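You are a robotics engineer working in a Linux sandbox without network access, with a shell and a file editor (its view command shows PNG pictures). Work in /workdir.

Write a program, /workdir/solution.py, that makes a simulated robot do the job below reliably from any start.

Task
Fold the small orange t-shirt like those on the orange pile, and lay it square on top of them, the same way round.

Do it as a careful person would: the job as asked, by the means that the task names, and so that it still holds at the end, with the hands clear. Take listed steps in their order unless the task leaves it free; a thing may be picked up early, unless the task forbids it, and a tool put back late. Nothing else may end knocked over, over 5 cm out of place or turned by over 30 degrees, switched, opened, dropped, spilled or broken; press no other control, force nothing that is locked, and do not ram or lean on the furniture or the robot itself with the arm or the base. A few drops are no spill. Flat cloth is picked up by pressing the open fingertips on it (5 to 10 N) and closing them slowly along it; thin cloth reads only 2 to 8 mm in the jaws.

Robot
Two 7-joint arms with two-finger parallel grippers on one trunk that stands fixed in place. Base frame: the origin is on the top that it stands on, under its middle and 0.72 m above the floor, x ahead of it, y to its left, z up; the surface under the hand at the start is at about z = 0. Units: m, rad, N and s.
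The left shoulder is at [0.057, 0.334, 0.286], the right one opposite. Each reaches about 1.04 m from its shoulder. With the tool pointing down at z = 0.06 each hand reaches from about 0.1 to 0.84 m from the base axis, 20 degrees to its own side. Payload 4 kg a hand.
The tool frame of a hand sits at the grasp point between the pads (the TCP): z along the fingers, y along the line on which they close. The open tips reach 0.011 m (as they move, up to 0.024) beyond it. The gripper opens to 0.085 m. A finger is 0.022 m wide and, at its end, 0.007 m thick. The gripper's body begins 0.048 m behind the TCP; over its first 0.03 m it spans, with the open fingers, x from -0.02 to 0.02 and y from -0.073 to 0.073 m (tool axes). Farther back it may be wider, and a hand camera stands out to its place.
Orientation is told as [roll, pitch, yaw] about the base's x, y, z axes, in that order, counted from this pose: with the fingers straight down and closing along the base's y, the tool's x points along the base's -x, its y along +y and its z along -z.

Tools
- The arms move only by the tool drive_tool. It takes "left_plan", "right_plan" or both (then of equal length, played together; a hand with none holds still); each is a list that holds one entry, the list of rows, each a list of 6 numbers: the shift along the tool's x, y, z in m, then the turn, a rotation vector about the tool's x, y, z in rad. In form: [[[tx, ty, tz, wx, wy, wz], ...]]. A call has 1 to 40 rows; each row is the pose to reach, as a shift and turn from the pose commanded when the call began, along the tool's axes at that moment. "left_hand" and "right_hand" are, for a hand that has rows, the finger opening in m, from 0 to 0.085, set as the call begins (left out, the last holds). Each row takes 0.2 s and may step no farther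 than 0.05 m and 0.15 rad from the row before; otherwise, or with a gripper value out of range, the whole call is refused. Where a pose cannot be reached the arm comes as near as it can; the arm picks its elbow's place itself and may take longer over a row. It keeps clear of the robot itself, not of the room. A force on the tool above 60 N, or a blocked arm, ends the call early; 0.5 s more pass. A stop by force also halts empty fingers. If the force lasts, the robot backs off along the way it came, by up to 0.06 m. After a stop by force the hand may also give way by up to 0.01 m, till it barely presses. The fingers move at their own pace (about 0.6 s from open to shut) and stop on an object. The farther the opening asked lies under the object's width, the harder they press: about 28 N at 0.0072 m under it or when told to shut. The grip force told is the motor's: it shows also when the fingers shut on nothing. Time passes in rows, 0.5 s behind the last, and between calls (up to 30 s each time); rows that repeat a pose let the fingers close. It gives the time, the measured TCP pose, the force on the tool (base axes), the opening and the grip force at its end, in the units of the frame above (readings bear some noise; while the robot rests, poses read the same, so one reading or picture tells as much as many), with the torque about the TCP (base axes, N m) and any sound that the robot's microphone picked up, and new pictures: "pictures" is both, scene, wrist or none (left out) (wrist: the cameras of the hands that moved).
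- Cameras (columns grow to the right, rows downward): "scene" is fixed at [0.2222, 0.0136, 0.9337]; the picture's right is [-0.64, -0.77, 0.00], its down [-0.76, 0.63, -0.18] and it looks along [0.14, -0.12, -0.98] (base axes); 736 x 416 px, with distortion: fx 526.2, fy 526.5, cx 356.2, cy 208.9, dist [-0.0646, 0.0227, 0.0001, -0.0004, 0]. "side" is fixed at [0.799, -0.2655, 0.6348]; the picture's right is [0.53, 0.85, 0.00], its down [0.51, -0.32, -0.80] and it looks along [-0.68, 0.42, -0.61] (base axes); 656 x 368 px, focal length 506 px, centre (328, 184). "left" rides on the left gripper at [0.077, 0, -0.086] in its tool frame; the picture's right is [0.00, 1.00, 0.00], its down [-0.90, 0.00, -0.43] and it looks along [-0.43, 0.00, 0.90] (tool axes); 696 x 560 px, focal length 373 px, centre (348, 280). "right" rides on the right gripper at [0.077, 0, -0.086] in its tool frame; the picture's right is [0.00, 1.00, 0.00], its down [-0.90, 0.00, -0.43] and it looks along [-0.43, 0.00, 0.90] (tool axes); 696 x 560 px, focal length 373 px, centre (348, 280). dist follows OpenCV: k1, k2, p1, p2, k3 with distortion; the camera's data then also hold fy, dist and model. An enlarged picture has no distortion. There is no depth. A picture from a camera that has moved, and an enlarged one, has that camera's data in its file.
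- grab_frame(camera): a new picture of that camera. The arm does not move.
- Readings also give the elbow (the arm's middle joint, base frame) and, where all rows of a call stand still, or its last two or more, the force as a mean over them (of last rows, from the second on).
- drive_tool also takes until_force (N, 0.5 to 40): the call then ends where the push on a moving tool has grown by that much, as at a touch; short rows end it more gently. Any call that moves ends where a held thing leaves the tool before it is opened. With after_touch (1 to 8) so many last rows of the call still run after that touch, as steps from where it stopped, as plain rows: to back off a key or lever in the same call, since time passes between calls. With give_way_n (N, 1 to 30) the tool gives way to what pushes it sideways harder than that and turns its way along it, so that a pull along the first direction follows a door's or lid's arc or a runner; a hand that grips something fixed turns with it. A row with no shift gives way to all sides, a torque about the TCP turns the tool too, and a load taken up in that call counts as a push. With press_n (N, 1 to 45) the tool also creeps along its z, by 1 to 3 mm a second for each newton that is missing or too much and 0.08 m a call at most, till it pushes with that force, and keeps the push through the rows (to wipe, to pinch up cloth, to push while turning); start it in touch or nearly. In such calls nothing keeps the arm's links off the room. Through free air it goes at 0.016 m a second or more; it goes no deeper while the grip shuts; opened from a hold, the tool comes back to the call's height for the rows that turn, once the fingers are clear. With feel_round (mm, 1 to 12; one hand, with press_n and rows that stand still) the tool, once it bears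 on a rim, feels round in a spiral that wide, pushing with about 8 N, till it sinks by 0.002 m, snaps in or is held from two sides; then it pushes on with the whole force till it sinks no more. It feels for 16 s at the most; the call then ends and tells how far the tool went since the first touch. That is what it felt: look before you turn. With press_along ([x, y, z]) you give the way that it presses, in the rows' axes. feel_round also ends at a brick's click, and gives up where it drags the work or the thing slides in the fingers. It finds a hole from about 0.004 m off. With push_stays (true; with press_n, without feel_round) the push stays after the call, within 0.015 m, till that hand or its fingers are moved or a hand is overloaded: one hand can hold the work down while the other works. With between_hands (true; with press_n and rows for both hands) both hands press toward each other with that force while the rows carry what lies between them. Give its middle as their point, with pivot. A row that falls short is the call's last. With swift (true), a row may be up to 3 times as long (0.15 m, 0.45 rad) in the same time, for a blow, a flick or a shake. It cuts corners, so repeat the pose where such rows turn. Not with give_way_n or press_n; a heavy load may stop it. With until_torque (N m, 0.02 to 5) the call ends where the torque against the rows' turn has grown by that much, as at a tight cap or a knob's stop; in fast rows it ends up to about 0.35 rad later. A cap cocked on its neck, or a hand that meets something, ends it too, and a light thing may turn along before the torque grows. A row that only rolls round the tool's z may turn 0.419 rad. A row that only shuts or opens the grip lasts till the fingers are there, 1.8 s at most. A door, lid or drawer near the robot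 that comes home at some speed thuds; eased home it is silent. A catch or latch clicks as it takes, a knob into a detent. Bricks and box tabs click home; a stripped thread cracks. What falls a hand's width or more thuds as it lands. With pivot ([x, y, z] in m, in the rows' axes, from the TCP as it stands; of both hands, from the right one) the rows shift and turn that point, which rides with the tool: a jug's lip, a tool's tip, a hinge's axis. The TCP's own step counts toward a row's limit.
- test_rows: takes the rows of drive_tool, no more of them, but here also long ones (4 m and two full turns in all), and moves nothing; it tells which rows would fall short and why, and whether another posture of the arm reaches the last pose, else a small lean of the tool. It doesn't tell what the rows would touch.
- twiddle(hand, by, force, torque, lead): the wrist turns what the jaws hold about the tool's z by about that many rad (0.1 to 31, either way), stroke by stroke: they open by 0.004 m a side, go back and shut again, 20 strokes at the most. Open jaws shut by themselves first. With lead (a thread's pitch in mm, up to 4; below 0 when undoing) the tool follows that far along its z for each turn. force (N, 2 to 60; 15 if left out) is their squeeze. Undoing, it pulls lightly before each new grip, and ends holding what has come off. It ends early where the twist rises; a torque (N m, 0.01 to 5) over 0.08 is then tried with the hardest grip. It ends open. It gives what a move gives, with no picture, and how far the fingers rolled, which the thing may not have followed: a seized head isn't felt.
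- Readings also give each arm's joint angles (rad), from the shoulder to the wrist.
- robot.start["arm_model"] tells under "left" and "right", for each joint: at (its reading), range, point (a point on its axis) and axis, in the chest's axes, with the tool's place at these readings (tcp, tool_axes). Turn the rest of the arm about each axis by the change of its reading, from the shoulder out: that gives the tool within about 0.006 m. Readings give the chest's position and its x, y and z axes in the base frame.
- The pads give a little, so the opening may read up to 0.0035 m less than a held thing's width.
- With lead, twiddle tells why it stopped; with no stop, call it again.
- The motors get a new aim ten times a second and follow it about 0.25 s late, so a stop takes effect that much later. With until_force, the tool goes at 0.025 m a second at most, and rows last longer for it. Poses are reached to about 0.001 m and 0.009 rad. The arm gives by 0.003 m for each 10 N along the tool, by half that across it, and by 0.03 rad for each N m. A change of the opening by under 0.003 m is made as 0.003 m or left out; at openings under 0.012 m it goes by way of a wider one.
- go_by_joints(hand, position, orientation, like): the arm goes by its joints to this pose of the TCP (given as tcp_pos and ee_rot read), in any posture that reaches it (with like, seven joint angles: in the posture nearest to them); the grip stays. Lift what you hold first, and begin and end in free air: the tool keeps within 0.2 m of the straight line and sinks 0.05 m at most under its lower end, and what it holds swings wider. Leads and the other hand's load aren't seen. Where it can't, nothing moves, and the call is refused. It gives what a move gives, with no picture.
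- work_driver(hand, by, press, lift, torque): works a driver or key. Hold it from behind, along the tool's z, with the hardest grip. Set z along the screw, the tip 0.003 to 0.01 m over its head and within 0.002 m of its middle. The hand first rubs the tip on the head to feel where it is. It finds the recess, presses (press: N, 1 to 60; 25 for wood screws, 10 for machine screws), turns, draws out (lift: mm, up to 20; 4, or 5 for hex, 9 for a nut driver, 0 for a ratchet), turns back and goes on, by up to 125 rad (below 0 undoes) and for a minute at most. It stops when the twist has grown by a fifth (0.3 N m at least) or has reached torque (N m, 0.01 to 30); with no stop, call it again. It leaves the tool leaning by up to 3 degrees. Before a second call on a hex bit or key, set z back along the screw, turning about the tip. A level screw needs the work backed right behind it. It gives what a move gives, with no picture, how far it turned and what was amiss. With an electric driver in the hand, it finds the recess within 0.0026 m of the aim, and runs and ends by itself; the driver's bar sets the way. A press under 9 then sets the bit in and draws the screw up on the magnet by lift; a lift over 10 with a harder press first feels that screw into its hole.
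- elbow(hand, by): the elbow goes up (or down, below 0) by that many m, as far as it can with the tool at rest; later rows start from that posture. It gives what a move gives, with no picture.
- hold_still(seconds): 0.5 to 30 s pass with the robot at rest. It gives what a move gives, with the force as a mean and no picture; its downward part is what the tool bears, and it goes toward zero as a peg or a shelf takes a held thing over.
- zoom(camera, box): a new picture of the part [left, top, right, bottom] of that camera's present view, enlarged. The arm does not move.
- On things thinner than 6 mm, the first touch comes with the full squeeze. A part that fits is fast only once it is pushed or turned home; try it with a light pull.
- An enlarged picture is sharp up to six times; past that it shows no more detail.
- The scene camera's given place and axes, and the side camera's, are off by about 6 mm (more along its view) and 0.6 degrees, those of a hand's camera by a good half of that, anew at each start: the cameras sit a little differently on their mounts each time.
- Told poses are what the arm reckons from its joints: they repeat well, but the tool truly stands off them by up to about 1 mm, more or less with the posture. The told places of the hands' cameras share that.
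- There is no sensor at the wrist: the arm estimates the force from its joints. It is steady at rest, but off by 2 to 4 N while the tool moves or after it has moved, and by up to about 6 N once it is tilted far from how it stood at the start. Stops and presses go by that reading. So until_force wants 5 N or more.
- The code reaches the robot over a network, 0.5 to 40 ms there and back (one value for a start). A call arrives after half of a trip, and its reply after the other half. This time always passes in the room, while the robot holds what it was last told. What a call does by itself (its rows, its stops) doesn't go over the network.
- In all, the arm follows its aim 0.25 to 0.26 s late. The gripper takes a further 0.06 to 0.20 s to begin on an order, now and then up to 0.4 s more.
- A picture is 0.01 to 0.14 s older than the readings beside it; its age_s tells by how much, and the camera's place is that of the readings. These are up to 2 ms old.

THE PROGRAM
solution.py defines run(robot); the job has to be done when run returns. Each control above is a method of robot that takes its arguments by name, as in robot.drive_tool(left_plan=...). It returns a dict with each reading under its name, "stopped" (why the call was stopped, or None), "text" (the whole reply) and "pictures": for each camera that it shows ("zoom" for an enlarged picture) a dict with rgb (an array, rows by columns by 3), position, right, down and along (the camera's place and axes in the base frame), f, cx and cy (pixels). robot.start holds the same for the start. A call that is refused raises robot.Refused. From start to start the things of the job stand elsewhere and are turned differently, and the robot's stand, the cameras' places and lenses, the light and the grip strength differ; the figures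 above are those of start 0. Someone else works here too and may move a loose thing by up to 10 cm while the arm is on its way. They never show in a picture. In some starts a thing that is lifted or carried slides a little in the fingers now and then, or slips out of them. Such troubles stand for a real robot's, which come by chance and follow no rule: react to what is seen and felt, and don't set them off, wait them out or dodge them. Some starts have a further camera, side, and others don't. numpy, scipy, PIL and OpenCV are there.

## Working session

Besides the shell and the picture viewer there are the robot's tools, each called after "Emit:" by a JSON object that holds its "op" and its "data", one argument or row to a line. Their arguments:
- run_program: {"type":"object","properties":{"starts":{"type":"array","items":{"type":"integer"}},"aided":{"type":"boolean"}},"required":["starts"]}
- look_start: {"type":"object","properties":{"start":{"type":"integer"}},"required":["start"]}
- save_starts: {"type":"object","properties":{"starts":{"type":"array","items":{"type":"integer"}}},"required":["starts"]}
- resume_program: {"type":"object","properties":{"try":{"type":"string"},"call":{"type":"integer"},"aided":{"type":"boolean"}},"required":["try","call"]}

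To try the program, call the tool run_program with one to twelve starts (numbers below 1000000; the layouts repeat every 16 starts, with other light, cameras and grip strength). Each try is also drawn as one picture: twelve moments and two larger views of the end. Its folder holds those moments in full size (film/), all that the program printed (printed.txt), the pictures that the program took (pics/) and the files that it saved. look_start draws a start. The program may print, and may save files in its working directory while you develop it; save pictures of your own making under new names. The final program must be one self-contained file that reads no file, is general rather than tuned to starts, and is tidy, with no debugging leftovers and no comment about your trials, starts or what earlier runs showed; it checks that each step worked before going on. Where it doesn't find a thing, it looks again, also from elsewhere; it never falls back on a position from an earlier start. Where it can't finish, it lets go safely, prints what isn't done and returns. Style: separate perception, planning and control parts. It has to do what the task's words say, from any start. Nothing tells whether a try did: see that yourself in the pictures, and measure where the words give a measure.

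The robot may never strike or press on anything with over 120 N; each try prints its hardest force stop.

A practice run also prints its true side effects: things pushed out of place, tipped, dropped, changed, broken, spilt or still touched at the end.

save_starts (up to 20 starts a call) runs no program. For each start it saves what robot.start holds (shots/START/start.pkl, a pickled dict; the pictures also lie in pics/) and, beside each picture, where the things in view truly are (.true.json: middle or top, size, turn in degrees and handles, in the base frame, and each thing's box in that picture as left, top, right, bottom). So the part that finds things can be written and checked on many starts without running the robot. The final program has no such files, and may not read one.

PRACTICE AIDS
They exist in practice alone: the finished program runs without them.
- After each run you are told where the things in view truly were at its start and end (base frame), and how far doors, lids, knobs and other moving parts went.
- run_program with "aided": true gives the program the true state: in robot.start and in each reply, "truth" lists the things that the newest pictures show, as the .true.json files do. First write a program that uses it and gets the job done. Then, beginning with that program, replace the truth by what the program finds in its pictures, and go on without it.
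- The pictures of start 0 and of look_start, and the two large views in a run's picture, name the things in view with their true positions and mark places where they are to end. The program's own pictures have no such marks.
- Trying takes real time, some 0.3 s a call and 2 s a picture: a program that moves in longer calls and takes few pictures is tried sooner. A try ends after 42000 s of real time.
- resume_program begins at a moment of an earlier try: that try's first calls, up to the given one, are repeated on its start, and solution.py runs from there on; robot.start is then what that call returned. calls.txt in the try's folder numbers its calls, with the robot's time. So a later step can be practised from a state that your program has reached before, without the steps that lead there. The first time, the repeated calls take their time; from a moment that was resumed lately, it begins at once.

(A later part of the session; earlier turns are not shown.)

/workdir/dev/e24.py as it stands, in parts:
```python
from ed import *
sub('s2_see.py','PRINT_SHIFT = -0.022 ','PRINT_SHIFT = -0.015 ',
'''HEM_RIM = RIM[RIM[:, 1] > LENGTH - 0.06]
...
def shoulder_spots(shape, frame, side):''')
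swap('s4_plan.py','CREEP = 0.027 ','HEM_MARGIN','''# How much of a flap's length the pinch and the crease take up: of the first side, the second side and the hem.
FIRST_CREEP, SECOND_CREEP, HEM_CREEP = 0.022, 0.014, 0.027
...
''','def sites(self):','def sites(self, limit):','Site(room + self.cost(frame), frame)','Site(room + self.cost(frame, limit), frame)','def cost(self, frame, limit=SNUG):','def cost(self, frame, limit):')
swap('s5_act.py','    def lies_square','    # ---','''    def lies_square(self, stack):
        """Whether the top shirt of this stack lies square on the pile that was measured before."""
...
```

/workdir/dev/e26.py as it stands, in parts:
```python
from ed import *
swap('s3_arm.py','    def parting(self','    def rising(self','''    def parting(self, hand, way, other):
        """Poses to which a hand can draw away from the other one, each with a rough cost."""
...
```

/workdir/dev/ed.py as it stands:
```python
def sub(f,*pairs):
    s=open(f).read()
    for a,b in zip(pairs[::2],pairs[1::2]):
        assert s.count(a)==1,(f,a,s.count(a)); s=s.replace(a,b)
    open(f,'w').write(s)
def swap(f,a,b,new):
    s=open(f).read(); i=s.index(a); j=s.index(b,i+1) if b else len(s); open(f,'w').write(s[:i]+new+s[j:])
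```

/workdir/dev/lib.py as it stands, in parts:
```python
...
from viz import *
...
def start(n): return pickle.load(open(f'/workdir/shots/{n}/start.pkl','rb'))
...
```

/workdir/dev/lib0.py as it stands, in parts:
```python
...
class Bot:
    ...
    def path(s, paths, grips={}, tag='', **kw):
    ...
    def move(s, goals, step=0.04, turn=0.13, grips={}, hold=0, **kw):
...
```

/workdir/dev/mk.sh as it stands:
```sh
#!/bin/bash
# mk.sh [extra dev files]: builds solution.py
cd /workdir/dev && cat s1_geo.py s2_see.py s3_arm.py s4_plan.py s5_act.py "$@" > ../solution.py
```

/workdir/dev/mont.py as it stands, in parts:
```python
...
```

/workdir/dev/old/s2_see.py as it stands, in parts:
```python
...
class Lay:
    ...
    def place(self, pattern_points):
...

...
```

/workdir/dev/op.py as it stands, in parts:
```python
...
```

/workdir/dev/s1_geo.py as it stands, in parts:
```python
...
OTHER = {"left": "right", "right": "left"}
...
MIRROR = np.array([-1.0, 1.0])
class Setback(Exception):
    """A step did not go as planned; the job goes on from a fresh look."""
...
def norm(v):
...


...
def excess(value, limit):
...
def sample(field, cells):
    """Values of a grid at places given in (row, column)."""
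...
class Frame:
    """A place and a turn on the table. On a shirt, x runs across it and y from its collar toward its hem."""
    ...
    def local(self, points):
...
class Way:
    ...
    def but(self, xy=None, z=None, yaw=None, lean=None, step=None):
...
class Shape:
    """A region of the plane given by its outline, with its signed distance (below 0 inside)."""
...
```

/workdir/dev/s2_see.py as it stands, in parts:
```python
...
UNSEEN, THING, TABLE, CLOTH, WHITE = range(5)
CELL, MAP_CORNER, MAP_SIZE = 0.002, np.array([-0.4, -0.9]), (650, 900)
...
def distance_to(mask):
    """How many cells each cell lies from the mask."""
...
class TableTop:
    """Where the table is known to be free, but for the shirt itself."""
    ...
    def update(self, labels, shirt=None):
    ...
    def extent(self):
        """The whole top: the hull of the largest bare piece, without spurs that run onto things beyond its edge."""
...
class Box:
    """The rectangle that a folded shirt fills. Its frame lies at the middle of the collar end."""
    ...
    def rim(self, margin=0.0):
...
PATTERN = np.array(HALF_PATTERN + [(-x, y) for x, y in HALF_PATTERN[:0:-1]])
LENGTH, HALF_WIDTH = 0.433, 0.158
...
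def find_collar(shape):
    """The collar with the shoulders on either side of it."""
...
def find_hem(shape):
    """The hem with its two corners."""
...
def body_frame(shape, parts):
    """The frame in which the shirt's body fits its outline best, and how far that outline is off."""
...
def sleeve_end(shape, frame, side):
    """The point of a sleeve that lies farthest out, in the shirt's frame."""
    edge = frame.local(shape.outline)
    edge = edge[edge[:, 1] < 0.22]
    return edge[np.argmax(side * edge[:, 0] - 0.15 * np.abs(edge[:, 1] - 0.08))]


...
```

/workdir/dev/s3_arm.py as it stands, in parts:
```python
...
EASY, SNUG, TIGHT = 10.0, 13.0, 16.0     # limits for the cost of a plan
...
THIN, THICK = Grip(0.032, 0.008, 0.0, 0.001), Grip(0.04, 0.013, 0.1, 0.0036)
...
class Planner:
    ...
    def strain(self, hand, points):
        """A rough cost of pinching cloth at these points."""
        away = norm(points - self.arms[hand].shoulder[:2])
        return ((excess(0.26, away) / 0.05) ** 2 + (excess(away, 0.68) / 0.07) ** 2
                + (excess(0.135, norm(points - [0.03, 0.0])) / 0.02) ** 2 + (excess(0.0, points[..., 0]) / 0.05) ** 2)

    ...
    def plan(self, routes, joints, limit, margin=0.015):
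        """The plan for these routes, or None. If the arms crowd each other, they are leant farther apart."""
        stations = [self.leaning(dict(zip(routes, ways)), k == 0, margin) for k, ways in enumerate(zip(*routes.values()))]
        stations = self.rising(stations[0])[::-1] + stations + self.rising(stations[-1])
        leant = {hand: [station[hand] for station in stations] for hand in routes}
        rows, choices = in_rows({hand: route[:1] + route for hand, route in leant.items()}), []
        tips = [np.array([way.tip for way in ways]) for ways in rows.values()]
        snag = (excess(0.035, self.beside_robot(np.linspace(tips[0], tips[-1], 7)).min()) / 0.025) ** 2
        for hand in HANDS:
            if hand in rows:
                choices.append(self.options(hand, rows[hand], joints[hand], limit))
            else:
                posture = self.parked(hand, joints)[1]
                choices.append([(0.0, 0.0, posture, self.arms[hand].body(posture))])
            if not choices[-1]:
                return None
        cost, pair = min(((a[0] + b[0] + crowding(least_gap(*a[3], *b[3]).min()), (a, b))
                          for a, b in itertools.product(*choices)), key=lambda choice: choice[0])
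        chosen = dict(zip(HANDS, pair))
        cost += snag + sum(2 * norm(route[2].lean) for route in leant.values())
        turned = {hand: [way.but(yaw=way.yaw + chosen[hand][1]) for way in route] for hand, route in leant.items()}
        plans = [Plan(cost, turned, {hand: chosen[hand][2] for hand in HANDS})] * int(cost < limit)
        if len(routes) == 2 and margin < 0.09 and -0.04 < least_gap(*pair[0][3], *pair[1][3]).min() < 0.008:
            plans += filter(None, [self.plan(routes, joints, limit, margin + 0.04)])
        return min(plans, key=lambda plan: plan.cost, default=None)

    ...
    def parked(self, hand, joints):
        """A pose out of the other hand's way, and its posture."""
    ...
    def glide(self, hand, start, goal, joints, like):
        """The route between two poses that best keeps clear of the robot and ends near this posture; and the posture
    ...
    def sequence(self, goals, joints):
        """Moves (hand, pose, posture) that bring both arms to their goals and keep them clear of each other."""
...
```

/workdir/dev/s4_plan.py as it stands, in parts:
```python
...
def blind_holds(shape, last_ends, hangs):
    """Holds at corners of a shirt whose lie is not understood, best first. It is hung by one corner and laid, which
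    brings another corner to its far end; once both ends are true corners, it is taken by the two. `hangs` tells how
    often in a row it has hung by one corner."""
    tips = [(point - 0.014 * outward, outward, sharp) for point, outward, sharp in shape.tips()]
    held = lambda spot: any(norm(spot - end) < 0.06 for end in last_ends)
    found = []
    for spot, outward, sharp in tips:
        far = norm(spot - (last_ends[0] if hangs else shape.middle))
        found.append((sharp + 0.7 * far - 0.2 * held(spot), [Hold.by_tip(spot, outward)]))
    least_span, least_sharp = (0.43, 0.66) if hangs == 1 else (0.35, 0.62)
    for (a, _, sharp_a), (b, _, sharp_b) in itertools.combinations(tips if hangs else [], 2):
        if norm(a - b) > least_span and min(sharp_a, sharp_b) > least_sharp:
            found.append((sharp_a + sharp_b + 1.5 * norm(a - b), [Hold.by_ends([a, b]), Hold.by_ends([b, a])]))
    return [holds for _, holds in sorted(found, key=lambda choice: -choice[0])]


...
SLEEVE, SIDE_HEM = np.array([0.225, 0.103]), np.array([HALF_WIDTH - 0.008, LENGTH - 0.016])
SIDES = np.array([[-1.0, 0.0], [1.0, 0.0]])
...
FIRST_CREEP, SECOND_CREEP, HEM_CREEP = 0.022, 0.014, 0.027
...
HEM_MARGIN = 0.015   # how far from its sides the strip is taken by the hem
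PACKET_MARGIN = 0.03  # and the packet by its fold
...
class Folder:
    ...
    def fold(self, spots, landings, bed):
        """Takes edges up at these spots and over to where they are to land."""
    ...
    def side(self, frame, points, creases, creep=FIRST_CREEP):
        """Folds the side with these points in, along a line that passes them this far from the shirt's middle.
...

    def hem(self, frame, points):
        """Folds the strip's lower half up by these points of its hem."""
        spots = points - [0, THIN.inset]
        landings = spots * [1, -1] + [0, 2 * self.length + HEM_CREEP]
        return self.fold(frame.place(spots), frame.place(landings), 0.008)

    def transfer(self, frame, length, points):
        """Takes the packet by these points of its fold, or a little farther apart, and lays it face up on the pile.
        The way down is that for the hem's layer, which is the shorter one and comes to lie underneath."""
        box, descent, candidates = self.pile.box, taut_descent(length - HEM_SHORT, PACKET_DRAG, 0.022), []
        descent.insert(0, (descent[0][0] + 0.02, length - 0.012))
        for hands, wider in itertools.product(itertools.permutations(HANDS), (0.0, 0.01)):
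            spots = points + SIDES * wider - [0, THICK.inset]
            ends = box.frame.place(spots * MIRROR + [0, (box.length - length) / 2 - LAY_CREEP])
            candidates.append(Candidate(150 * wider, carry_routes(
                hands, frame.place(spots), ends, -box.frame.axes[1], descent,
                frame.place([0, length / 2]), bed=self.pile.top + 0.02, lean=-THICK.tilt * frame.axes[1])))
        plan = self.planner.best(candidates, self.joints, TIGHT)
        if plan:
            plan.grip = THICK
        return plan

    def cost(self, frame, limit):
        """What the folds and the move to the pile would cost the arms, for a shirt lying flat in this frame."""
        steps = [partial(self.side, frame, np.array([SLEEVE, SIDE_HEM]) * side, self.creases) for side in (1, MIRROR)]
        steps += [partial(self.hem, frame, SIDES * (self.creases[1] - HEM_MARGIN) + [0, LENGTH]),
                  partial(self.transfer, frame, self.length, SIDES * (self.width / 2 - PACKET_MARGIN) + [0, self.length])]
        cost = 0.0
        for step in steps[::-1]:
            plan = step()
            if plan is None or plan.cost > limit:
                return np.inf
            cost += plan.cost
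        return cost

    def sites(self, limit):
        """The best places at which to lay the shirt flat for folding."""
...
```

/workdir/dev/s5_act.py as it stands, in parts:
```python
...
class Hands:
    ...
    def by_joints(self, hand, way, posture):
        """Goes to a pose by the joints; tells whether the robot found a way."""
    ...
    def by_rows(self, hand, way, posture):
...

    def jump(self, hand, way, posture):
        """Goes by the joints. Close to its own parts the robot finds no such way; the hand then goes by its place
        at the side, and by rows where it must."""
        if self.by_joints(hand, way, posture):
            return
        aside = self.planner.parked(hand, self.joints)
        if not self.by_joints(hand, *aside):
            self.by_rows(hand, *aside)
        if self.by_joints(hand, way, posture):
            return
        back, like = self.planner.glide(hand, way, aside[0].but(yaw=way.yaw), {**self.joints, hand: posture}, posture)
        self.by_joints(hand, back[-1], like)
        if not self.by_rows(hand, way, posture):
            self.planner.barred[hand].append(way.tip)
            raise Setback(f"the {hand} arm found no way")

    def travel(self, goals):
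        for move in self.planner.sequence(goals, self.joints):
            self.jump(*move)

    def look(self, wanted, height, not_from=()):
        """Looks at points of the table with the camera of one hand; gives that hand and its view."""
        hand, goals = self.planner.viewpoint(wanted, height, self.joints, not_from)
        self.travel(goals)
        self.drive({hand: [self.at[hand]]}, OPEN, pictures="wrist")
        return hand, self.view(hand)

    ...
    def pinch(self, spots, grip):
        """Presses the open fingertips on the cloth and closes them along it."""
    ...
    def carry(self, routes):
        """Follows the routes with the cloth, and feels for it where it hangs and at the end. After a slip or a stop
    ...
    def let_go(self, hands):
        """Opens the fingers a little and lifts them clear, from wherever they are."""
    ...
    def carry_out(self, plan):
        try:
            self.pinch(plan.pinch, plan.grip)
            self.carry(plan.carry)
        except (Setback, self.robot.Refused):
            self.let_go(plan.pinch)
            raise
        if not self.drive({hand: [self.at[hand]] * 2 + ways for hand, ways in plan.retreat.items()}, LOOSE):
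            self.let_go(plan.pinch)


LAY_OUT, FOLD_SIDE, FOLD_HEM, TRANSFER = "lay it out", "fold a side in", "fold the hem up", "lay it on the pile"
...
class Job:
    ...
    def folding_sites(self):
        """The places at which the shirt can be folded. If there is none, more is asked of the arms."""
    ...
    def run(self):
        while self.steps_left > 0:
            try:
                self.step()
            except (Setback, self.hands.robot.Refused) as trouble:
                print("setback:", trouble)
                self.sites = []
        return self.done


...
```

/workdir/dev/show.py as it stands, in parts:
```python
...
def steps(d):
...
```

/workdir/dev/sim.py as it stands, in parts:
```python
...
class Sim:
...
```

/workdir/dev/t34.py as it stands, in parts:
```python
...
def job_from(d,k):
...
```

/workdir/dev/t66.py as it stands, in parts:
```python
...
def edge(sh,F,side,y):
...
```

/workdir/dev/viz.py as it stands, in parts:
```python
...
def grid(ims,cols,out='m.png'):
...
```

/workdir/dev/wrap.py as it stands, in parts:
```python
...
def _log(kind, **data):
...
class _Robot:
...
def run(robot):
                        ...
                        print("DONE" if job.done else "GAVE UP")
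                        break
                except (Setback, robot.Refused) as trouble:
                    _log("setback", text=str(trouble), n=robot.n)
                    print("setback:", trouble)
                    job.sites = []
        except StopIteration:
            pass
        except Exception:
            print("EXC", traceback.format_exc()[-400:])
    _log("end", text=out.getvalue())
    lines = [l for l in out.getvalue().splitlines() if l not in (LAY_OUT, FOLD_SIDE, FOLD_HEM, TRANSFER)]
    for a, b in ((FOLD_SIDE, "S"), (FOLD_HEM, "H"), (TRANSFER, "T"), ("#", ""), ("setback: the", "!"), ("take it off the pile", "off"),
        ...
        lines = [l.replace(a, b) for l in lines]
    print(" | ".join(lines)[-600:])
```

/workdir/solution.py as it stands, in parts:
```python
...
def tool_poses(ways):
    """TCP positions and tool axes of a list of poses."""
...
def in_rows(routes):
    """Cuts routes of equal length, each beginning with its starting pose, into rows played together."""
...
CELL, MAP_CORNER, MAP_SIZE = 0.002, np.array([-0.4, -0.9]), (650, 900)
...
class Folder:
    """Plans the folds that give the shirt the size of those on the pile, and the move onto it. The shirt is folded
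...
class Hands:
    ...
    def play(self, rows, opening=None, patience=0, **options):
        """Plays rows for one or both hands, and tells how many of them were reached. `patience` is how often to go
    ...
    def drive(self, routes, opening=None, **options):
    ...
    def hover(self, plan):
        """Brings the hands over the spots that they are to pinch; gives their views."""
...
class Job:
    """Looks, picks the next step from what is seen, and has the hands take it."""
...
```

View /workdir/m.png

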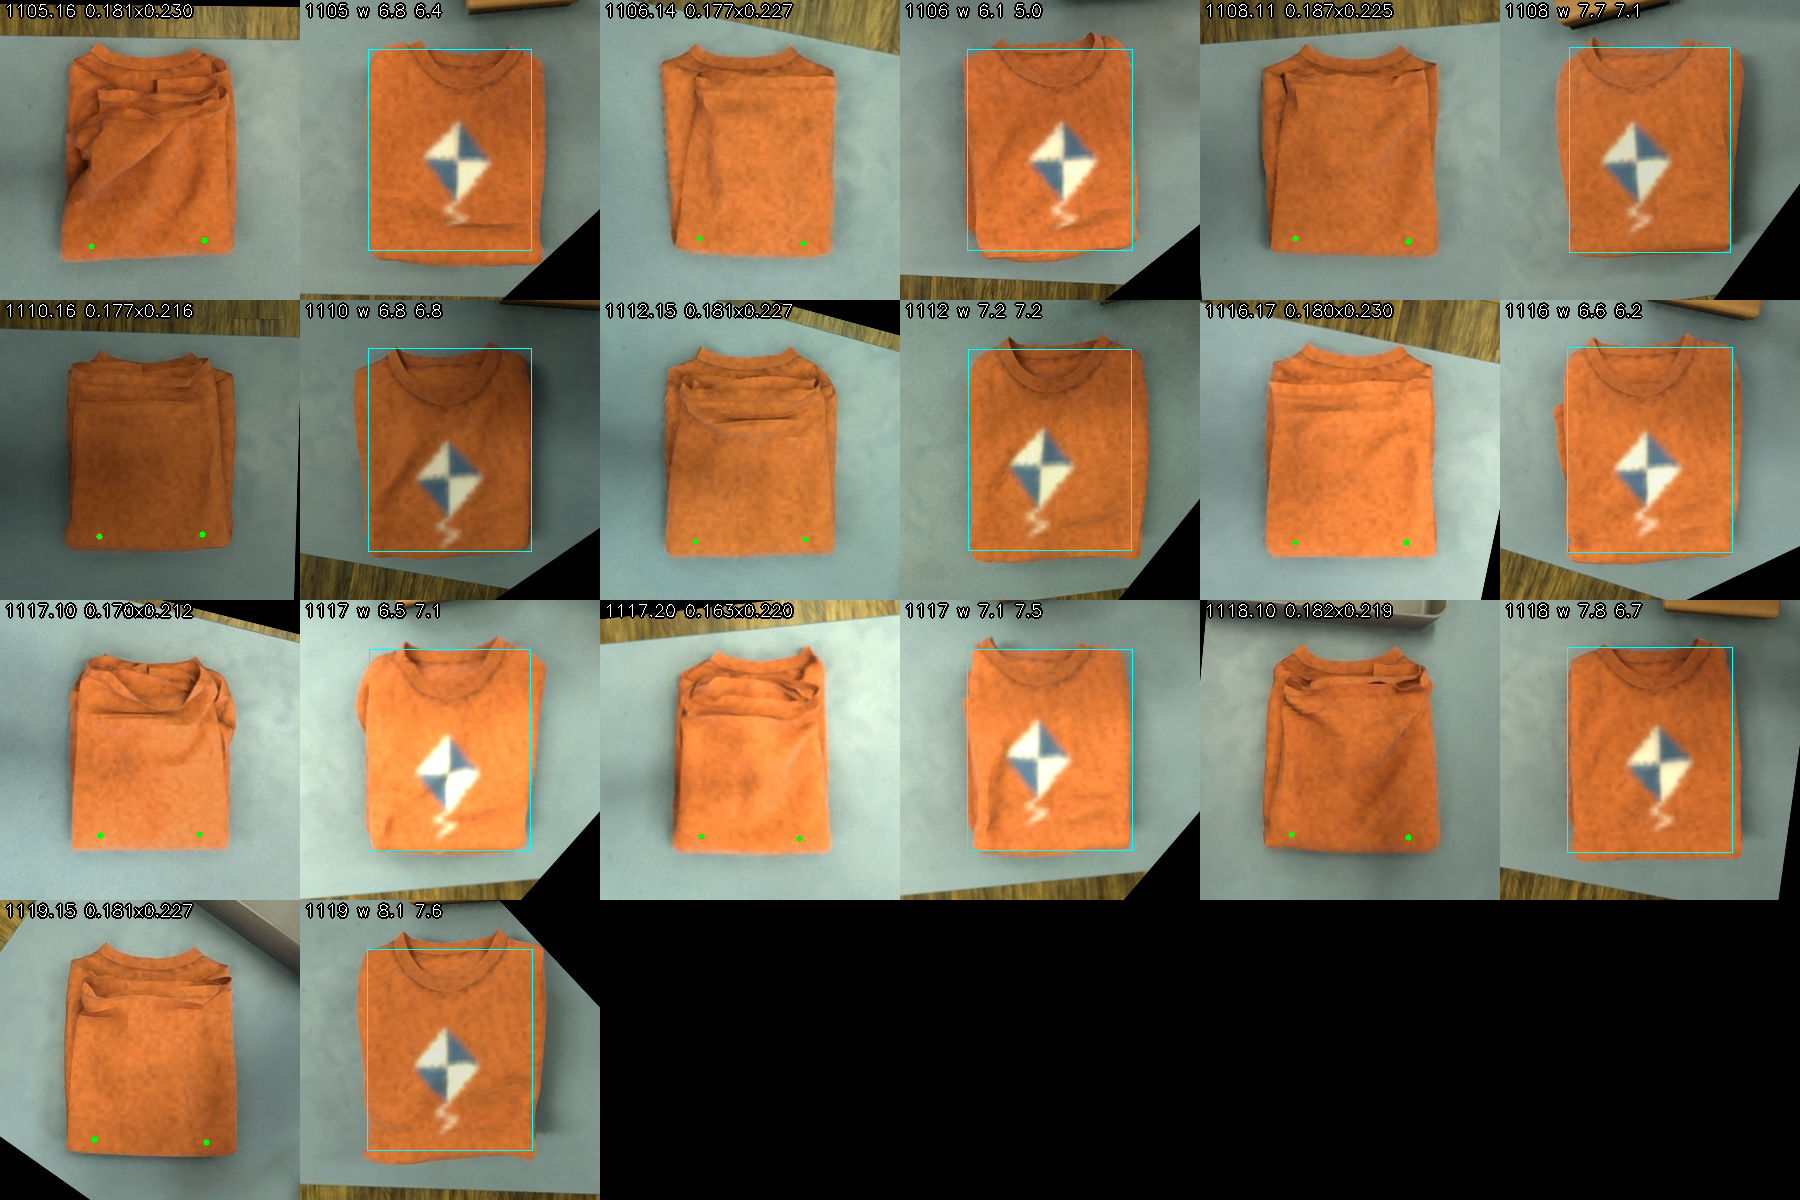

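```bash
cd /workdir/dev; export OMP_NUM_THREADS=1 OPENBLAS_NUM_THREADS=1; python t68.py 019 1105 1106 1108 1110 1112 1116 1117 1118 1119 2>&1 | cut -c1-420; python tl.py ../runs/019_start1104 8 22 | cut -c1-200; python op.py ../runs/019_start1104 0 2>&1 | tail -2
```

```text
1105 over collar,fold [4, 8] extremes in true frame x [-98, 89] y [-112, 124] pile [185, 225] [-110, 115]
1106 over collar,fold [11, -1] extremes in true frame x [-86, 95] y [-119, 119] pile [188, 225] [-110, 115]
1108 over collar,fold [2, -4] extremes in true frame x [-96, 97] y [-118, 108] pile [187, 228] [-118, 110]
1110 over collar,fold [3, 1] extremes in true frame x [-87, 106] y [-114, 120] pile [186, 227] [-111, 116]
1112 over collar,fold [11, 2] extremes in true frame x [-96, 97] y [-125, 117] pile [187, 223] [-110, 112]
1116 over collar,fold [13, 4] extremes in true frame x [-95, 106] y [-122, 122] pile [186, 226] [-110, 116]
1117 over collar,fold [7, -3] extremes in true frame x [-99, 99] y [-129, 99] pile [185, 224] [-121, 103]
1117 over collar,fold [7, -4] extremes in true frame x [-86, 90] y [-121, 109] pile [187, 226] [-114, 112]
1118 over collar,fold [6, -2] extremes in true frame x [-92, 90] y [-119, 112] pile [186, 228] [-114, 114]
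1119 over collar,fold [17, -1] extremes in true frame x [-100, 96] y [-126, 117] pile [187, 223] [-108, 115]
{'name': 'folded orange t-shirt', 'centre': [0.304, 0.544, 0.031], 'size': [0.189, 0.229, 0.021], 'yaw': 92.0, 'tilt': 0, 'foot_top_z': [0.021, 0.042]}
8 drive [1] 20  l [ 0.308 -0.023  0.474] w85 r [ 0.349 -0.455  0.304] w85 left
  PLAN tip 0.3
9 go_by left 26  l [0.349 0.456 0.304] w85 r [ 0.349 -0.455  0.304] w85
10 go_by right 29  l [0.349 0.456 0.304] w85 r [0.287 0.05  0.174] w85
11 drive [1] 30  l [0.349 0.456 0.304] w85 r [0.287 0.05  0.174] w32 right
12 drive [6] 32  l [0.349 0.456 0.304] w85 r [0.288 0.051 0.027] w33
13 drive [2] 33  l [0.349 0.456 0.304] w85 r [0.288 0.051 0.028] w8
14 drive [22] 38  l [0.349 0.456 0.304] w85 r [ 0.635 -0.035  0.579] w6 scene right
15 drive [24] 40 stopped in row 10 (right hand): the held thing left the tool; the commanded pose is now the measured one l [0.349 0.456 0.304] w85 r [0.395 0.038 0.417] w0 scene right
16 drive [31] 47  l [0.349 0.456 0.304] w85 r [0.291 0.045 0.061] w0 scene right
17 drive [5] 49  l [0.349 0.456 0.304] w85 r [0.291 0.044 0.174] w24
  SETBACK the cloth slipped from the fingers
18 go_by right 53  l [0.349 0.456 0.304] w85 r [ 0.356 -0.056  0.474] w24
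19 drive [1] 54  l [0.349 0.456 0.304] w85 r [ 0.356 -0.056  0.474] w85 right
20 go_by right 57  l [0.349 0.456 0.304] w85 r [0.467 0.048 0.344] w85
21 drive [1] 57  l [0.349 0.456 0.304] w85 r [0.467 0.048 0.344] w85 right
20 go_by 56.7  l [0.349 0.456 0.304] w85.1 F2 r [0.467 0.048 0.344] w85.1 F2
21 drive 57.4  l [0.349 0.456 0.304] w85.1 F2 r [0.467 0.048 0.344] w85.1 F2
```

```bash
cd /workdir/dev; export OMP_NUM_THREADS=1 OPENBLAS_NUM_THREADS=1; grep -l "left the tool" ../runs/*/calls.txt | head -20; cat > t79.py <<'EOF'
"""slips, and how far beyond the table's edge the shirt hangs"""
from show import *
from collections import defaultdict
out=defaultdict(list); n=0
for d in sorted(x[:-8] for x in glob.glob('../runs/01[2-9]*/log.pkl')):
    S,L=steps(d)
    for k,s in enumerate(S):
        for c in s.get('calls',[]):
            if c['r']['stopped'] and 'left the tool' in c['r']['stopped']: print(d[-14:],k,s['short'],c['n'],round(c['r']['time_s']),c['r']['stopped'][:34],[np.round(c['r'][h+'_tcp_pos'],2).tolist() for h in s['routes']])
        n+='calls' in s
        if d[8:11] in('018','019') and s.get('routes'):
            T=TableTop(); T.update(np.where(np.unpackbits(s['free'])[:650*900].reshape(650,900)>0,TABLE,THING)); top=T.extent(); dist=distance_to(top)*CELL
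            mid=np.mean([r[:,:3] for r in s['routes'].values()],0); out[s['short']].append(sample(dist,(mid[:,:2]-MAP_CORNER)/CELL).max())
print(n,'steps')
for k,v in out.items(): print(k,len(v),np.percentile(v,[10,25,50,75,90,100]).round(3))
EOF
python t79.py
```

```text
uns/012_start3 6 fold the chest down 79 267 stopped in row 3 (left hand): the  [[0.2, 0.09, 0.09], [0.17, -0.06, 0.09]]
uns/012_start3 13 tip 176 600 stopped in row 5 (right hand): the [[0.26, 0.37, 0.15]]
ns/014_start37 2 ends 42 156 stopped in row 1 (left hand): the  [[0.04, 0.21, 0.03], [0.36, -0.1, 0.03]]
/019_start1104 0 tip 15 40 stopped in row 10 (right hand): th [[0.39, 0.04, 0.42]]
794 steps
tip 94 [0.    0.    0.    0.    0.    0.116]
ends 62 [0.    0.    0.    0.001 0.076 0.108]
collar 39 [0.    0.    0.    0.    0.    0.011]
fold a side in 54 [0. 0. 0. 0. 0. 0.]
fold the hem up 23 [0. 0. 0. 0. 0. 0.]
lay it on the pile 23 [0. 0. 0. 0. 0. 0.]
hem 27 [0.    0.    0.012 0.016 0.073 0.23 ]
```

```bash
cd /workdir/dev; export OMP_NUM_THREADS=1 OPENBLAS_NUM_THREADS=1; cat > t80.py <<'EOF'
"""sleeve pinch points against the shoulder corner that results"""
from show import *
R=[]
for d in sorted(x[:-8] for x in glob.glob('../runs/01[489]*/log.pkl')):
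    S,L=steps(d)
    for k,s in enumerate(S[:-2]):
        if s.get('name')==FOLD_SIDE==S[k+1].get('name') and 'setback' not in s and 'setback' not in S[k+1] and S[k+2]['angle'] is not None:
            sh=Shape(s['outline']); f,m=body_frame(sh,(find_collar(sh),find_hem(sh)))
            if f is None or m>.025: continue
            e=Shape(S[k+2]['outline']); b=Box(e,S[k+2]['angle']); o=b.frame.local(e.outline)
            for j in (0,1):
                p=f.local(np.array([r[0,:2] for r in S[k+j]['routes'].values()])); p=p[np.argmin(p[:,1])]; side=np.sign(p[0])
                out=side*o[:,0]-b.width/2; i=out.argmax(); R.append((p[1],abs(p[0]),out[i],o[i,1],out[o[:,1]<.08].max(),d[-4:],k+j))
for r in sorted(R): 
    if r[0]>.115 or r[2]>.012: print('y %.3f x %.3f out %.3f at y %.2f shoulder %.3f %s.%d'%r)
print(len(R),np.percentile([r[0] for r in R],[10,50,90]).round(3),np.percentile([r[4] for r in R if r[0]<.115],[10,50,90]).round(3))
EOF
python t80.py
```

```text
y 0.075 x 0.173 out 0.013 at y 0.04 shoulder 0.013 1022.11
y 0.086 x 0.165 out 0.015 at y 0.05 shoulder 0.015 1015.4
y 0.103 x 0.234 out 0.012 at y 0.03 shoulder 0.012 rt44.6
y 0.106 x 0.202 out 0.018 at y 0.04 shoulder 0.018 rt47.5
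y 0.115 x 0.231 out 0.005 at y 0.18 shoulder 0.005 1023.4
y 0.116 x 0.232 out 0.004 at y 0.22 shoulder 0.002 1110.9
y 0.116 x 0.217 out 0.007 at y 0.04 shoulder 0.007 1022.12
y 0.116 x 0.222 out 0.005 at y 0.10 shoulder 0.003 1026.5
y 0.116 x 0.183 out 0.006 at y 0.07 shoulder 0.006 1119.12
y 0.117 x 0.237 out 0.009 at y 0.09 shoulder 0.009 rt43.13
y 0.118 x 0.192 out 0.014 at y 0.05 shoulder 0.014 1125.12
y 0.121 x 0.172 out 0.004 at y 0.28 shoulder 0.003 rt36.8
y 0.123 x 0.211 out 0.003 at y 0.17 shoulder 0.003 rt46.7
y 0.124 x 0.222 out 0.008 at y 0.12 shoulder 0.005 rt44.7
y 0.130 x 0.209 out 0.003 at y 0.23 shoulder 0.002 1117.7
y 0.131 x 0.228 out 0.003 at y 0.04 shoulder 0.003 1116.15
y 0.135 x 0.196 out 0.006 at y 0.07 shoulder 0.006 1005.6
y 0.141 x 0.190 out 0.013 at y 0.07 shoulder 0.013 rt40.7
y 0.146 x 0.203 out 0.006 at y 0.21 shoulder 0.004 rt32.6
y 0.149 x 0.206 out 0.012 at y 0.05 shoulder 0.012 1108.8
y 0.149 x 0.190 out 0.009 at y 0.03 shoulder 0.009 1017.8
y 0.153 x 0.197 out 0.011 at y 0.10 shoulder 0.011 rt32.7
y 0.155 x 0.146 out 0.037 at y 0.12 shoulder 0.009 1110.10
y 0.155 x 0.182 out 0.015 at y 0.03 shoulder 0.015 1025.9
y 0.164 x 0.194 out 0.003 at y 0.05 shoulder 0.003 1018.4
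y 0.166 x 0.194 out 0.012 at y 0.08 shoulder 0.012 1018.5
y 0.177 x 0.162 out 0.026 at y 0.08 shoulder 0.026 1105.7
78 [0.082 0.102 0.147] [0.002 0.005 0.01 ]
```

```bash
cd /workdir/dev; export OMP_NUM_THREADS=1 OPENBLAS_NUM_THREADS=1; cat > e27.py <<'EOF'
from ed import *
sub('s2_see.py','''    """The point of a sleeve that lies farthest out, in the shirt's frame."""''',
'''    """The point of a sleeve that lies farthest out and not too far from the shoulder, in the shirt's frame."""''',
'''side * edge[:, 0] - 0.15 * np.abs(edge[:, 1] - 0.08))]''','''side * edge[:, 0] - 0.15 * np.abs(edge[:, 1] - 0.08) - 0.2 * excess(edge[:, 1], 0.12))]''')
sub('s3_arm.py','''        away = norm(points - self.arms[hand].shoulder[:2])
        return ((excess(0.26, away) / 0.05) ** 2 + (excess(away, 0.68) / 0.07) ** 2
''','''        away, across = (norm(points - self.arms[name].shoulder[:2]) for name in (hand, OTHER[hand]))
        return ((excess(0.26, away) / 0.05) ** 2 + (excess(away, 0.68) / 0.07) ** 2 + (excess(0.18, across) / 0.035) ** 2
''')
sub('s4_plan.py','''(last_ends[0] if hangs else shape.middle)''','''(last_ends[0] if hangs and last_ends else shape.middle)''')
swap('s4_plan.py','    def hem(self','    def transfer(self','''    def hem(self, frame, points):
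        """Folds the strip's lower half up by these points of its hem, or by points beside them."""
        plans = []
        for wider in (0.0, -0.005, 0.008):
            spots = points + SIDES * wider - [0, THIN.inset]
            landings = spots * [1, -1] + [0, 2 * self.length + HEM_CREEP]
            plans += filter(None, [self.fold(frame.place(spots), frame.place(landings), 0.008)])
            if plans and plans[-1].cost < EASY:
                break
        return min(plans, key=lambda plan: plan.cost, default=None)

''')
swap('s5_act.py','    def jump(self','    def look(self','''    def jump(self, hand, way, posture):
        """Goes by the joints, and tells whether it got there. Close to its own parts the robot finds no such way;
        the hand then goes by its place at the side, and by rows where it must."""
        if self.by_joints(hand, way, posture):
            return True
        aside = self.planner.parked(hand, self.joints)
        if not self.by_joints(hand, *aside):
            self.by_rows(hand, *aside)
        if self.by_joints(hand, way, posture):
            return True
        back, like = self.planner.glide(hand, way, aside[0].but(yaw=way.yaw), {**self.joints, hand: posture}, posture)
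        self.by_joints(hand, back[-1], like)
        return self.by_rows(hand, way, posture)

    def travel(self, goals):
        """Brings both hands to their goals. If one is kept from its goal, the other makes way and goes after it."""
        hand = next((move[0] for move in self.planner.sequence(goals, self.joints) if not self.jump(*move)), None)
        if hand:
            other = OTHER[hand]
            moves = (other, *self.planner.parked(other, self.joints)), (hand, *goals[hand]), (other, *goals[other])
            if not all(self.jump(*move) for move in moves):
                self.planner.barred[hand].append(goals[hand][0].tip)
                raise Setback(f"the {hand} arm found no way")

''')
sub('s5_act.py','''        except (Setback, self.robot.Refused):
            self.let_go(plan.pinch)
            raise''','''        except Exception:
            self.let_go(plan.pinch)
            raise''',
'''            except (Setback, self.hands.robot.Refused) as trouble:
                print("setback:", trouble)
                self.sites = []''','''            except Exception as trouble:        # whatever went wrong, the next step begins with a fresh look
                print("setback:", trouble)
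                self.sites = []''')
EOF
python e27.py; python t73.py ../runs/019_start1109 10 18; python t75.py ../runs/019_start1125 15 | grep "^\["
```

```text
flat [ 0.5   -0.225] 67.7 hem 7.2 [[0.073, -0.124], [0.125, 0.003]] total 20.04126787269175
10 0.02 [[-0.064, 0.445], [0.062, 0.442]] [[0.055, -0.114], [0.106, 0.001]] 8.7
10 0.015 [[-0.069, 0.445], [0.067, 0.442]] [[0.053, -0.119], [0.108, 0.006]] 8.7
10 0.01 [[-0.074, 0.442], [0.072, 0.441]] [[0.054, -0.124], [0.111, 0.01]] 8.6
10 0.005 [[-0.079, 0.44], [0.077, 0.439]] [[0.054, -0.13], [0.114, 0.014]] 9.2
flat [ 0.484 -0.223] 66.6 hem 9.8 [[0.06, -0.114], [0.114, 0.012]] total 24.699402673888954
18 0.02 [[-0.062, 0.445], [0.061, 0.442]] [[0.047, -0.107], [0.097, 0.006]] 13.4
18 0.015 [[-0.067, 0.446], [0.066, 0.444]] [[0.044, -0.111], [0.097, 0.011]] None
18 0.01 [[-0.072, 0.448], [0.071, 0.443]] [[0.041, -0.115], [0.1, 0.016]] 16.7
18 0.005 [[-0.077, 0.446], [0.076, 0.441]] [[0.041, -0.12], [0.103, 0.019]] 11.6
['left', 'right'] 0.0 1.9 0.7s
['left', 'right'] 1.5 1.1 0.8s
['right', 'left'] 0.0 6.9 0.4s
['right', 'left'] 1.5 17.4 0.4s
```

```bash
cd /workdir/dev; export OMP_NUM_THREADS=1 OPENBLAS_NUM_THREADS=1; python - <<'EOF'
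from ed import *
sub('s4_plan.py','''SIDES * (self.creases[1] - HEM_MARGIN) + [0, LENGTH]),''','''SIDES * (self.creases[1] - HEM_MARGIN) + [0, LENGTH + 0.015]),''')
EOF
cat > t81.py <<'EOF'
"""t81.py dir step: sites with the cost of each fold, drawn on the table map"""
from t34 import *
job,s=job_from(sys.argv[1],int(sys.argv[2])); t=time.time(); sites=sorted(job.folding_sites(),key=lambda s:s.cost); F=job.folder; print('%.0fs'%(time.time()-t),len(sites))
ims=[]
for st in sites[:6]:
    f=st.frame; P=[F.side(f,np.array([SLEEVE,SIDE_HEM])*k,F.creases) for k in (1,MIRROR)]+[F.hem(f,SIDES*(F.creases[1]-HEM_MARGIN)+[0,LENGTH+.015]),F.transfer(f,F.length,SIDES*(F.width/2-PACKET_MARGIN)+[0,F.length])]
    print('%.0f'%np.degrees(f.angle),f.origin.round(2),'%.1f'%st.cost,[p and round(float(p.cost),1) for p in P])
    im=np.repeat((job.table.to_rim>0)[...,None]*np.uint8(160),3,2); px=lambda p:((np.asarray(p)[...,:2]-MAP_CORNER)/CELL)[...,::-1].astype('i4')
    cv2.fillPoly(im,[px(f.place(PATTERN))],(0,120,255)); cv2.polylines(im,[px(job.pile.box.rim())],True,(0,0,255),2)
    for c in ((0,0),(.057,.334),(.057,-.334)): cv2.circle(im,tuple(px(c).tolist()),27,(255,0,0),2)
    ims.append(cv2.resize(np.ascontiguousarray(im[::-1,::-1][100:600,100:800]),None,fx=.4,fy=.4,interpolation=cv2.INTER_AREA))
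grid(ims,6,sys.argv[3])
EOF
python t81.py ../runs/019_start1109 7 /workdir/m.png & python t81.py ../runs/019_start1119 9 /workdir/m2.png > o1.txt; wait; cat o1.txt; python mont.py /workdir/m3.png 1 1680 /workdir/m.png /workdir/m2.png
```

```text
153s 16
60 [ 0.62 -0.36] 13.6 [0.1, 0.3, 2.4, 6.6]
60 [ 0.52 -0.26] 15.6 [0.1, 0.5, 5.0, 6.0]
60 [ 0.58 -0.32] 16.5 [0.1, 4.3, 2.3, 5.8]
352 [ 0.2  -0.32] 17.6 [0.6, 8.2, 1.4, 6.9]
330 [ 0.16 -0.3 ] 17.8 [0.8, 2.7, 4.7, 6.7]
232 [0.14 0.02] 18.0 [3.3, 0.1, 9.7, 4.5]
204s 10
188 [0.24 0.32] 13.9 [3.4, 0.6, 5.4, 4.0]
188 [0.24 0.36] 14.4 [3.1, 0.5, 5.8, 4.3]
45 [ 0.4  -0.04] 14.5 [2.1, 1.4, 5.5, 3.1]
195 [0.2  0.32] 16.4 [3.4, 0.7, 4.8, 6.3]
188 [0.2  0.32] 18.7 [6.9, 0.6, 5.1, 5.4]
195 [0.2  0.36] 19.9 [4.5, 1.2, 5.7, 6.1]
```

View /workdir/m3.png

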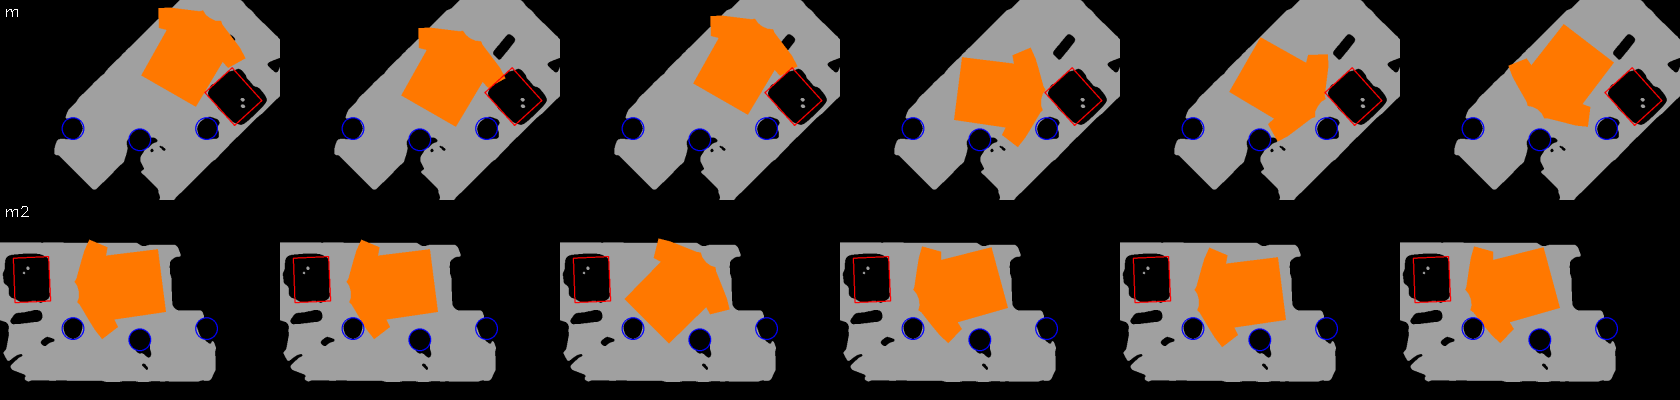

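```bash
cd /workdir/dev; export OMP_NUM_THREADS=1 OPENBLAS_NUM_THREADS=1; cat > t82.py <<'EOF'
from t49 import *
np.set_printoptions(linewidth=200,precision=2,suppress=True)
job,s=job_from('../runs/019_start1109',7); P=job.planner; F=job.folder; print(job.pile.box.frame.origin,job.pile.box.frame.angle,job.pile.box.length,job.pile.top)
def spy(c,j,l):
    for x in c:
        p=P.plan(x.routes,j,60); print(list(x.routes),x.cost,p and round(p.cost,1)); why(P,x.routes,j)
        if p and x.cost==0 and list(x.routes)[0]=='left':
            for a,bb in zip([p.pinch['left']]+p.carry['left']+p.retreat['left'],[p.pinch['right']]+p.carry['right']+p.retreat['right']): print('      L',a.tip,a.lean,'%.2f'%a.yaw,' R',bb.tip,bb.lean,'%.2f'%bb.yaw)
P.best=spy
F.transfer(Frame((.52,-.26),np.radians(60)),F.length,SIDES*(F.width/2-PACKET_MARGIN)+[0,F.length])
EOF
python t82.py | head -28
```

```text
[ 0.3  -0.39] -3.9766234761387094 0.2210000000000002 0.039495273885741713
['left', 'right'] 0.0 None
    left 6 ['0.0+0.4+0.0 q6:0.47@3/51', '0.0+83.6+0.0 q7:0.32@31/51']
    right 12 ['0.2+0.0+0.0 q4:0.19@42/51', '0.5+0.0+0.0 q4:0.13@42/51']
    pair 100.3 gap -0.046@6 lean [[0.4, 0.5, 0.3, 0.2, 0.5, 0.6], [0.1, 0.1, 0.0, 0.1, 0.0, 0.0]]
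['left', 'right'] 1.5 None
    left 6 ['0.0+0.4+0.0 q6:0.52@3/51', '0.0+88.6+0.1 q7:0.26@43/51']
    right 12 ['0.1+0.0+0.0 q4:0.22@42/51', '0.3+0.0+0.0 q4:0.16@42/51']
    pair 77.9 gap -0.037@2 lean [[0.4, 0.5, 0.3, 0.2, 0.4, 0.6], [0.1, 0.1, 0.0, 0.0, 0.0, 0.0]]
['right', 'left'] 0.0 6.0
    right 12 ['0.8+4.8+0.0 q4:0.05@7/54', '0.6+0.0+0.0 q4:0.08@7/54']
    left 12 ['0.1+0.8+0.0 q7:0.20@31/54', '0.0+0.4+0.0 q6:0.43@18/54']
    pair 5.2 gap 0.011@40 lean [[0.1, 0.0, 0.3, 0.3, 0.5, 0.5], [0.3, 0.3, 0.8, 0.7, 0.8, 0.9]]
['right', 'left'] 1.5 8.2
    right 12 ['1.8+15.2+0.0 q7:0.02@4/51', '0.8+0.0+0.0 q4:0.05@6/51']
    left 12 ['0.1+0.6+0.0 q7:0.21@30/51', '0.0+0.3+0.0 q6:0.54@16/51']
    pair 21.2 gap -0.011@10 lean [[0.1, 0.0, 0.2, 0.2, 0.5, 0.5], [0.2, 0.2, 0.8, 0.8, 0.8, 0.8]]
```

```bash
cd /workdir/dev; export OMP_NUM_THREADS=1 OPENBLAS_NUM_THREADS=1; python - <<'EOF'
from ed import *
sub('s3_arm.py','''margin < 0.09 and -0.04 < least_gap''','''margin < 0.09 and -0.06 < least_gap''')
EOF
python t82.py | head -22; sed -i 's/margin < 0.09 and -0.06/margin < 0.13 and -0.06/' s3_arm.py; python t82.py | head -22
```

```text
[ 0.3  -0.39] -3.9766234761387094 0.2210000000000002 0.039495273885741713
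['left', 'right'] 0.0 None
    left 6 ['0.0+0.4+0.0 q6:0.47@3/51', '0.0+83.6+0.0 q7:0.32@31/51']
    right 12 ['0.2+0.0+0.0 q4:0.19@42/51', '0.5+0.0+0.0 q4:0.13@42/51']
    pair 100.3 gap -0.046@6 lean [[0.4, 0.5, 0.3, 0.2, 0.5, 0.6], [0.1, 0.1, 0.0, 0.1, 0.0, 0.0]]
['left', 'right'] 1.5 None
    left 6 ['0.0+0.4+0.0 q6:0.52@3/51', '0.0+88.6+0.1 q7:0.26@43/51']
    right 12 ['0.1+0.0+0.0 q4:0.22@42/51', '0.3+0.0+0.0 q4:0.16@42/51']
    pair 77.9 gap -0.037@2 lean [[0.4, 0.5, 0.3, 0.2, 0.4, 0.6], [0.1, 0.1, 0.0, 0.0, 0.0, 0.0]]
['right', 'left'] 0.0 6.0
    right 12 ['0.8+4.8+0.0 q4:0.05@7/54', '0.6+0.0+0.0 q4:0.08@7/54']
    left 12 ['0.1+0.8+0.0 q7:0.20@31/54', '0.0+0.4+0.0 q6:0.43@18/54']
    pair 5.2 gap 0.011@40 lean [[0.1, 0.0, 0.3, 0.3, 0.5, 0.5], [0.3, 0.3, 0.8, 0.7, 0.8, 0.9]]
['right', 'left'] 1.5 8.2
    right 12 ['1.8+15.2+0.0 q7:0.02@4/51', '0.8+0.0+0.0 q4:0.05@6/51']
    left 12 ['0.1+0.6+0.0 q7:0.21@30/51', '0.0+0.3+0.0 q6:0.54@16/51']
    pair 21.2 gap -0.011@10 lean [[0.1, 0.0, 0.2, 0.2, 0.5, 0.5], [0.2, 0.2, 0.8, 0.8, 0.8, 0.8]]
[ 0.3  -0.39] -3.9766234761387094 0.2210000000000002 0.039495273885741713
['left', 'right'] 0.0 None
    left 6 ['0.0+0.4+0.0 q6:0.47@3/51', '0.0+83.6+0.0 q7:0.32@31/51']
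    right 12 ['0.2+0.0+0.0 q4:0.19@42/51', '0.5+0.0+0.0 q4:0.13@42/51']
    pair 100.3 gap -0.046@6 lean [[0.4, 0.5, 0.3, 0.2, 0.5, 0.6], [0.1, 0.1, 0.0, 0.1, 0.0, 0.0]]
['left', 'right'] 1.5 None
    left 6 ['0.0+0.4+0.0 q6:0.52@3/51', '0.0+88.6+0.1 q7:0.26@43/51']
    right 12 ['0.1+0.0+0.0 q4:0.22@42/51', '0.3+0.0+0.0 q4:0.16@42/51']
    pair 77.9 gap -0.037@2 lean [[0.4, 0.5, 0.3, 0.2, 0.4, 0.6], [0.1, 0.1, 0.0, 0.0, 0.0, 0.0]]
['right', 'left'] 0.0 6.0
    right 12 ['0.8+4.8+0.0 q4:0.05@7/54', '0.6+0.0+0.0 q4:0.08@7/54']
    left 12 ['0.1+0.8+0.0 q7:0.20@31/54', '0.0+0.4+0.0 q6:0.43@18/54']
    pair 5.2 gap 0.011@40 lean [[0.1, 0.0, 0.3, 0.3, 0.5, 0.5], [0.3, 0.3, 0.8, 0.7, 0.8, 0.9]]
['right', 'left'] 1.5 8.2
    right 12 ['1.8+15.2+0.0 q7:0.02@4/51', '0.8+0.0+0.0 q4:0.05@6/51']
    left 12 ['0.1+0.6+0.0 q7:0.21@30/51', '0.0+0.3+0.0 q6:0.54@16/51']
    pair 21.2 gap -0.011@10 lean [[0.1, 0.0, 0.2, 0.2, 0.5, 0.5], [0.2, 0.2, 0.8, 0.8, 0.8, 0.8]]
```

```bash
cd /workdir/dev; export OMP_NUM_THREADS=1 OPENBLAS_NUM_THREADS=1; sed -i 's/margin < 0.13 and -0.06/margin < 0.09 and -0.05/' s3_arm.py; cat > p_five.py <<'EOF'


def run(robot):
    from types import SimpleNamespace as NS
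    robot = _Robot(robot)
    _log("start", r={a: b for a, b in robot.start.items() if a not in ("pictures", "text")})
    job = Job(robot)
    job.table.update(np.full(MAP_SIZE, TABLE))
    H, P = job.hands, job.planner
    pile = NS(top=0.04, box=NS(frame=Frame((0.3, -0.39), -3.9766), width=0.183, length=0.221))
    for angle, origin, first in CASES:
        try:
            F = Folder(P, pile, H.joints)
            best = P.best
            P.best = lambda c, j, l: best([x for x in c if list(x.routes)[0] == first], j, 30)
            plan = F.transfer(Frame(origin, np.radians(angle)), F.length, SIDES * (F.width / 2 - PACKET_MARGIN) + [0, F.length])
            P.best = best
            print("CASE", angle, first, plan and round(plan.cost, 1))
            if not plan:
                continue
            H.hover(plan)
            high = {h: [w.but(z=max(w.tip[2], 0.1 if k < 4 else 0.065)) for k, w in enumerate([plan.pinch[h]] + r + plan.retreat[h])] for h, r in plan.carry.items()}
            call = {}
            for hand, ways in high.items():
                tcp, axes = tool_poses([H.at[hand]] + ways)
                call[hand + "_plan"] = [np.hstack([(tcp[1:] - tcp[0]) @ axes[0], Rotation.from_matrix(axes[0].T @ axes[1:]).as_rotvec()]).tolist()]
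            try:
                r = robot.robot.test_rows(**call)
                print(" TEST", [k for k in r if k not in ("stopped", "text", "truth", "pictures")][:3], r["text"][:420])
            except robot.Refused as e:
                print(" TEST refused", str(e)[:150])
            rows = in_rows({h: [H.at[h]] + r for h, r in high.items()})
            n = robot.n
            inner, texts = robot.robot.drive_tool, []
            done = H.play(rows, patience=4)
            print(" played", done, "of", len(rows["left"]), "in", robot.n - n, H.reading["text"][:160].replace("\n", ";") if done < len(rows["left"]) else "")
            if done < len(rows["left"]):
                H.drive({h: w[done - 1::-1] for h, w in rows.items()}, patience=4)
        except Setback as trouble:
            print(" setback", trouble)


CASES = [(323, (0.115, -0.3), "right"), (323, (0.115, -0.3), "left"), (60, (0.52, -0.26), "right"), (352, (0.2, -0.32), "left"),
         (330, (0.16, -0.3), "left"), (232, (0.14, 0.02), "left")]
EOF
./mk.sh wrap.py p_five.py; mkdir -p /tmp/pf && cd /tmp/pf && python - <<'EOF'
import sys; sys.path.insert(0,'/workdir/dev')
import sim
G={}; exec(compile(open('/workdir/solution.py').read(),'solution','exec'),G)
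r=sim.Sim(5); r.test_rows=lambda **k:{'text':'x'}; r.cloth.step=lambda *a:None; r.cloth.v*=0; G['run'](r); print(r.t,r.warn[:3])
EOF
```

```text
CASE 323 right 8.5
 TEST [] x
 played 35 of 35 in 1 
CASE 323 left 2.0
 TEST [] x
 played 33 of 33 in 1 
CASE 60 right 7.6
 TEST [] x
 played 47 of 47 in 2 
CASE 352 left 6.4
 TEST [] x
 played 36 of 36 in 1 
CASE 330 left 2.2
 TEST [] x
 played 32 of 32 in 1 
CASE 232 left 5.1
 TEST [] x
 played 40 of 40 in 1 
146.65887957994795 ['collide -0.000', 'collide -0.001', 'collide -0.002']
```

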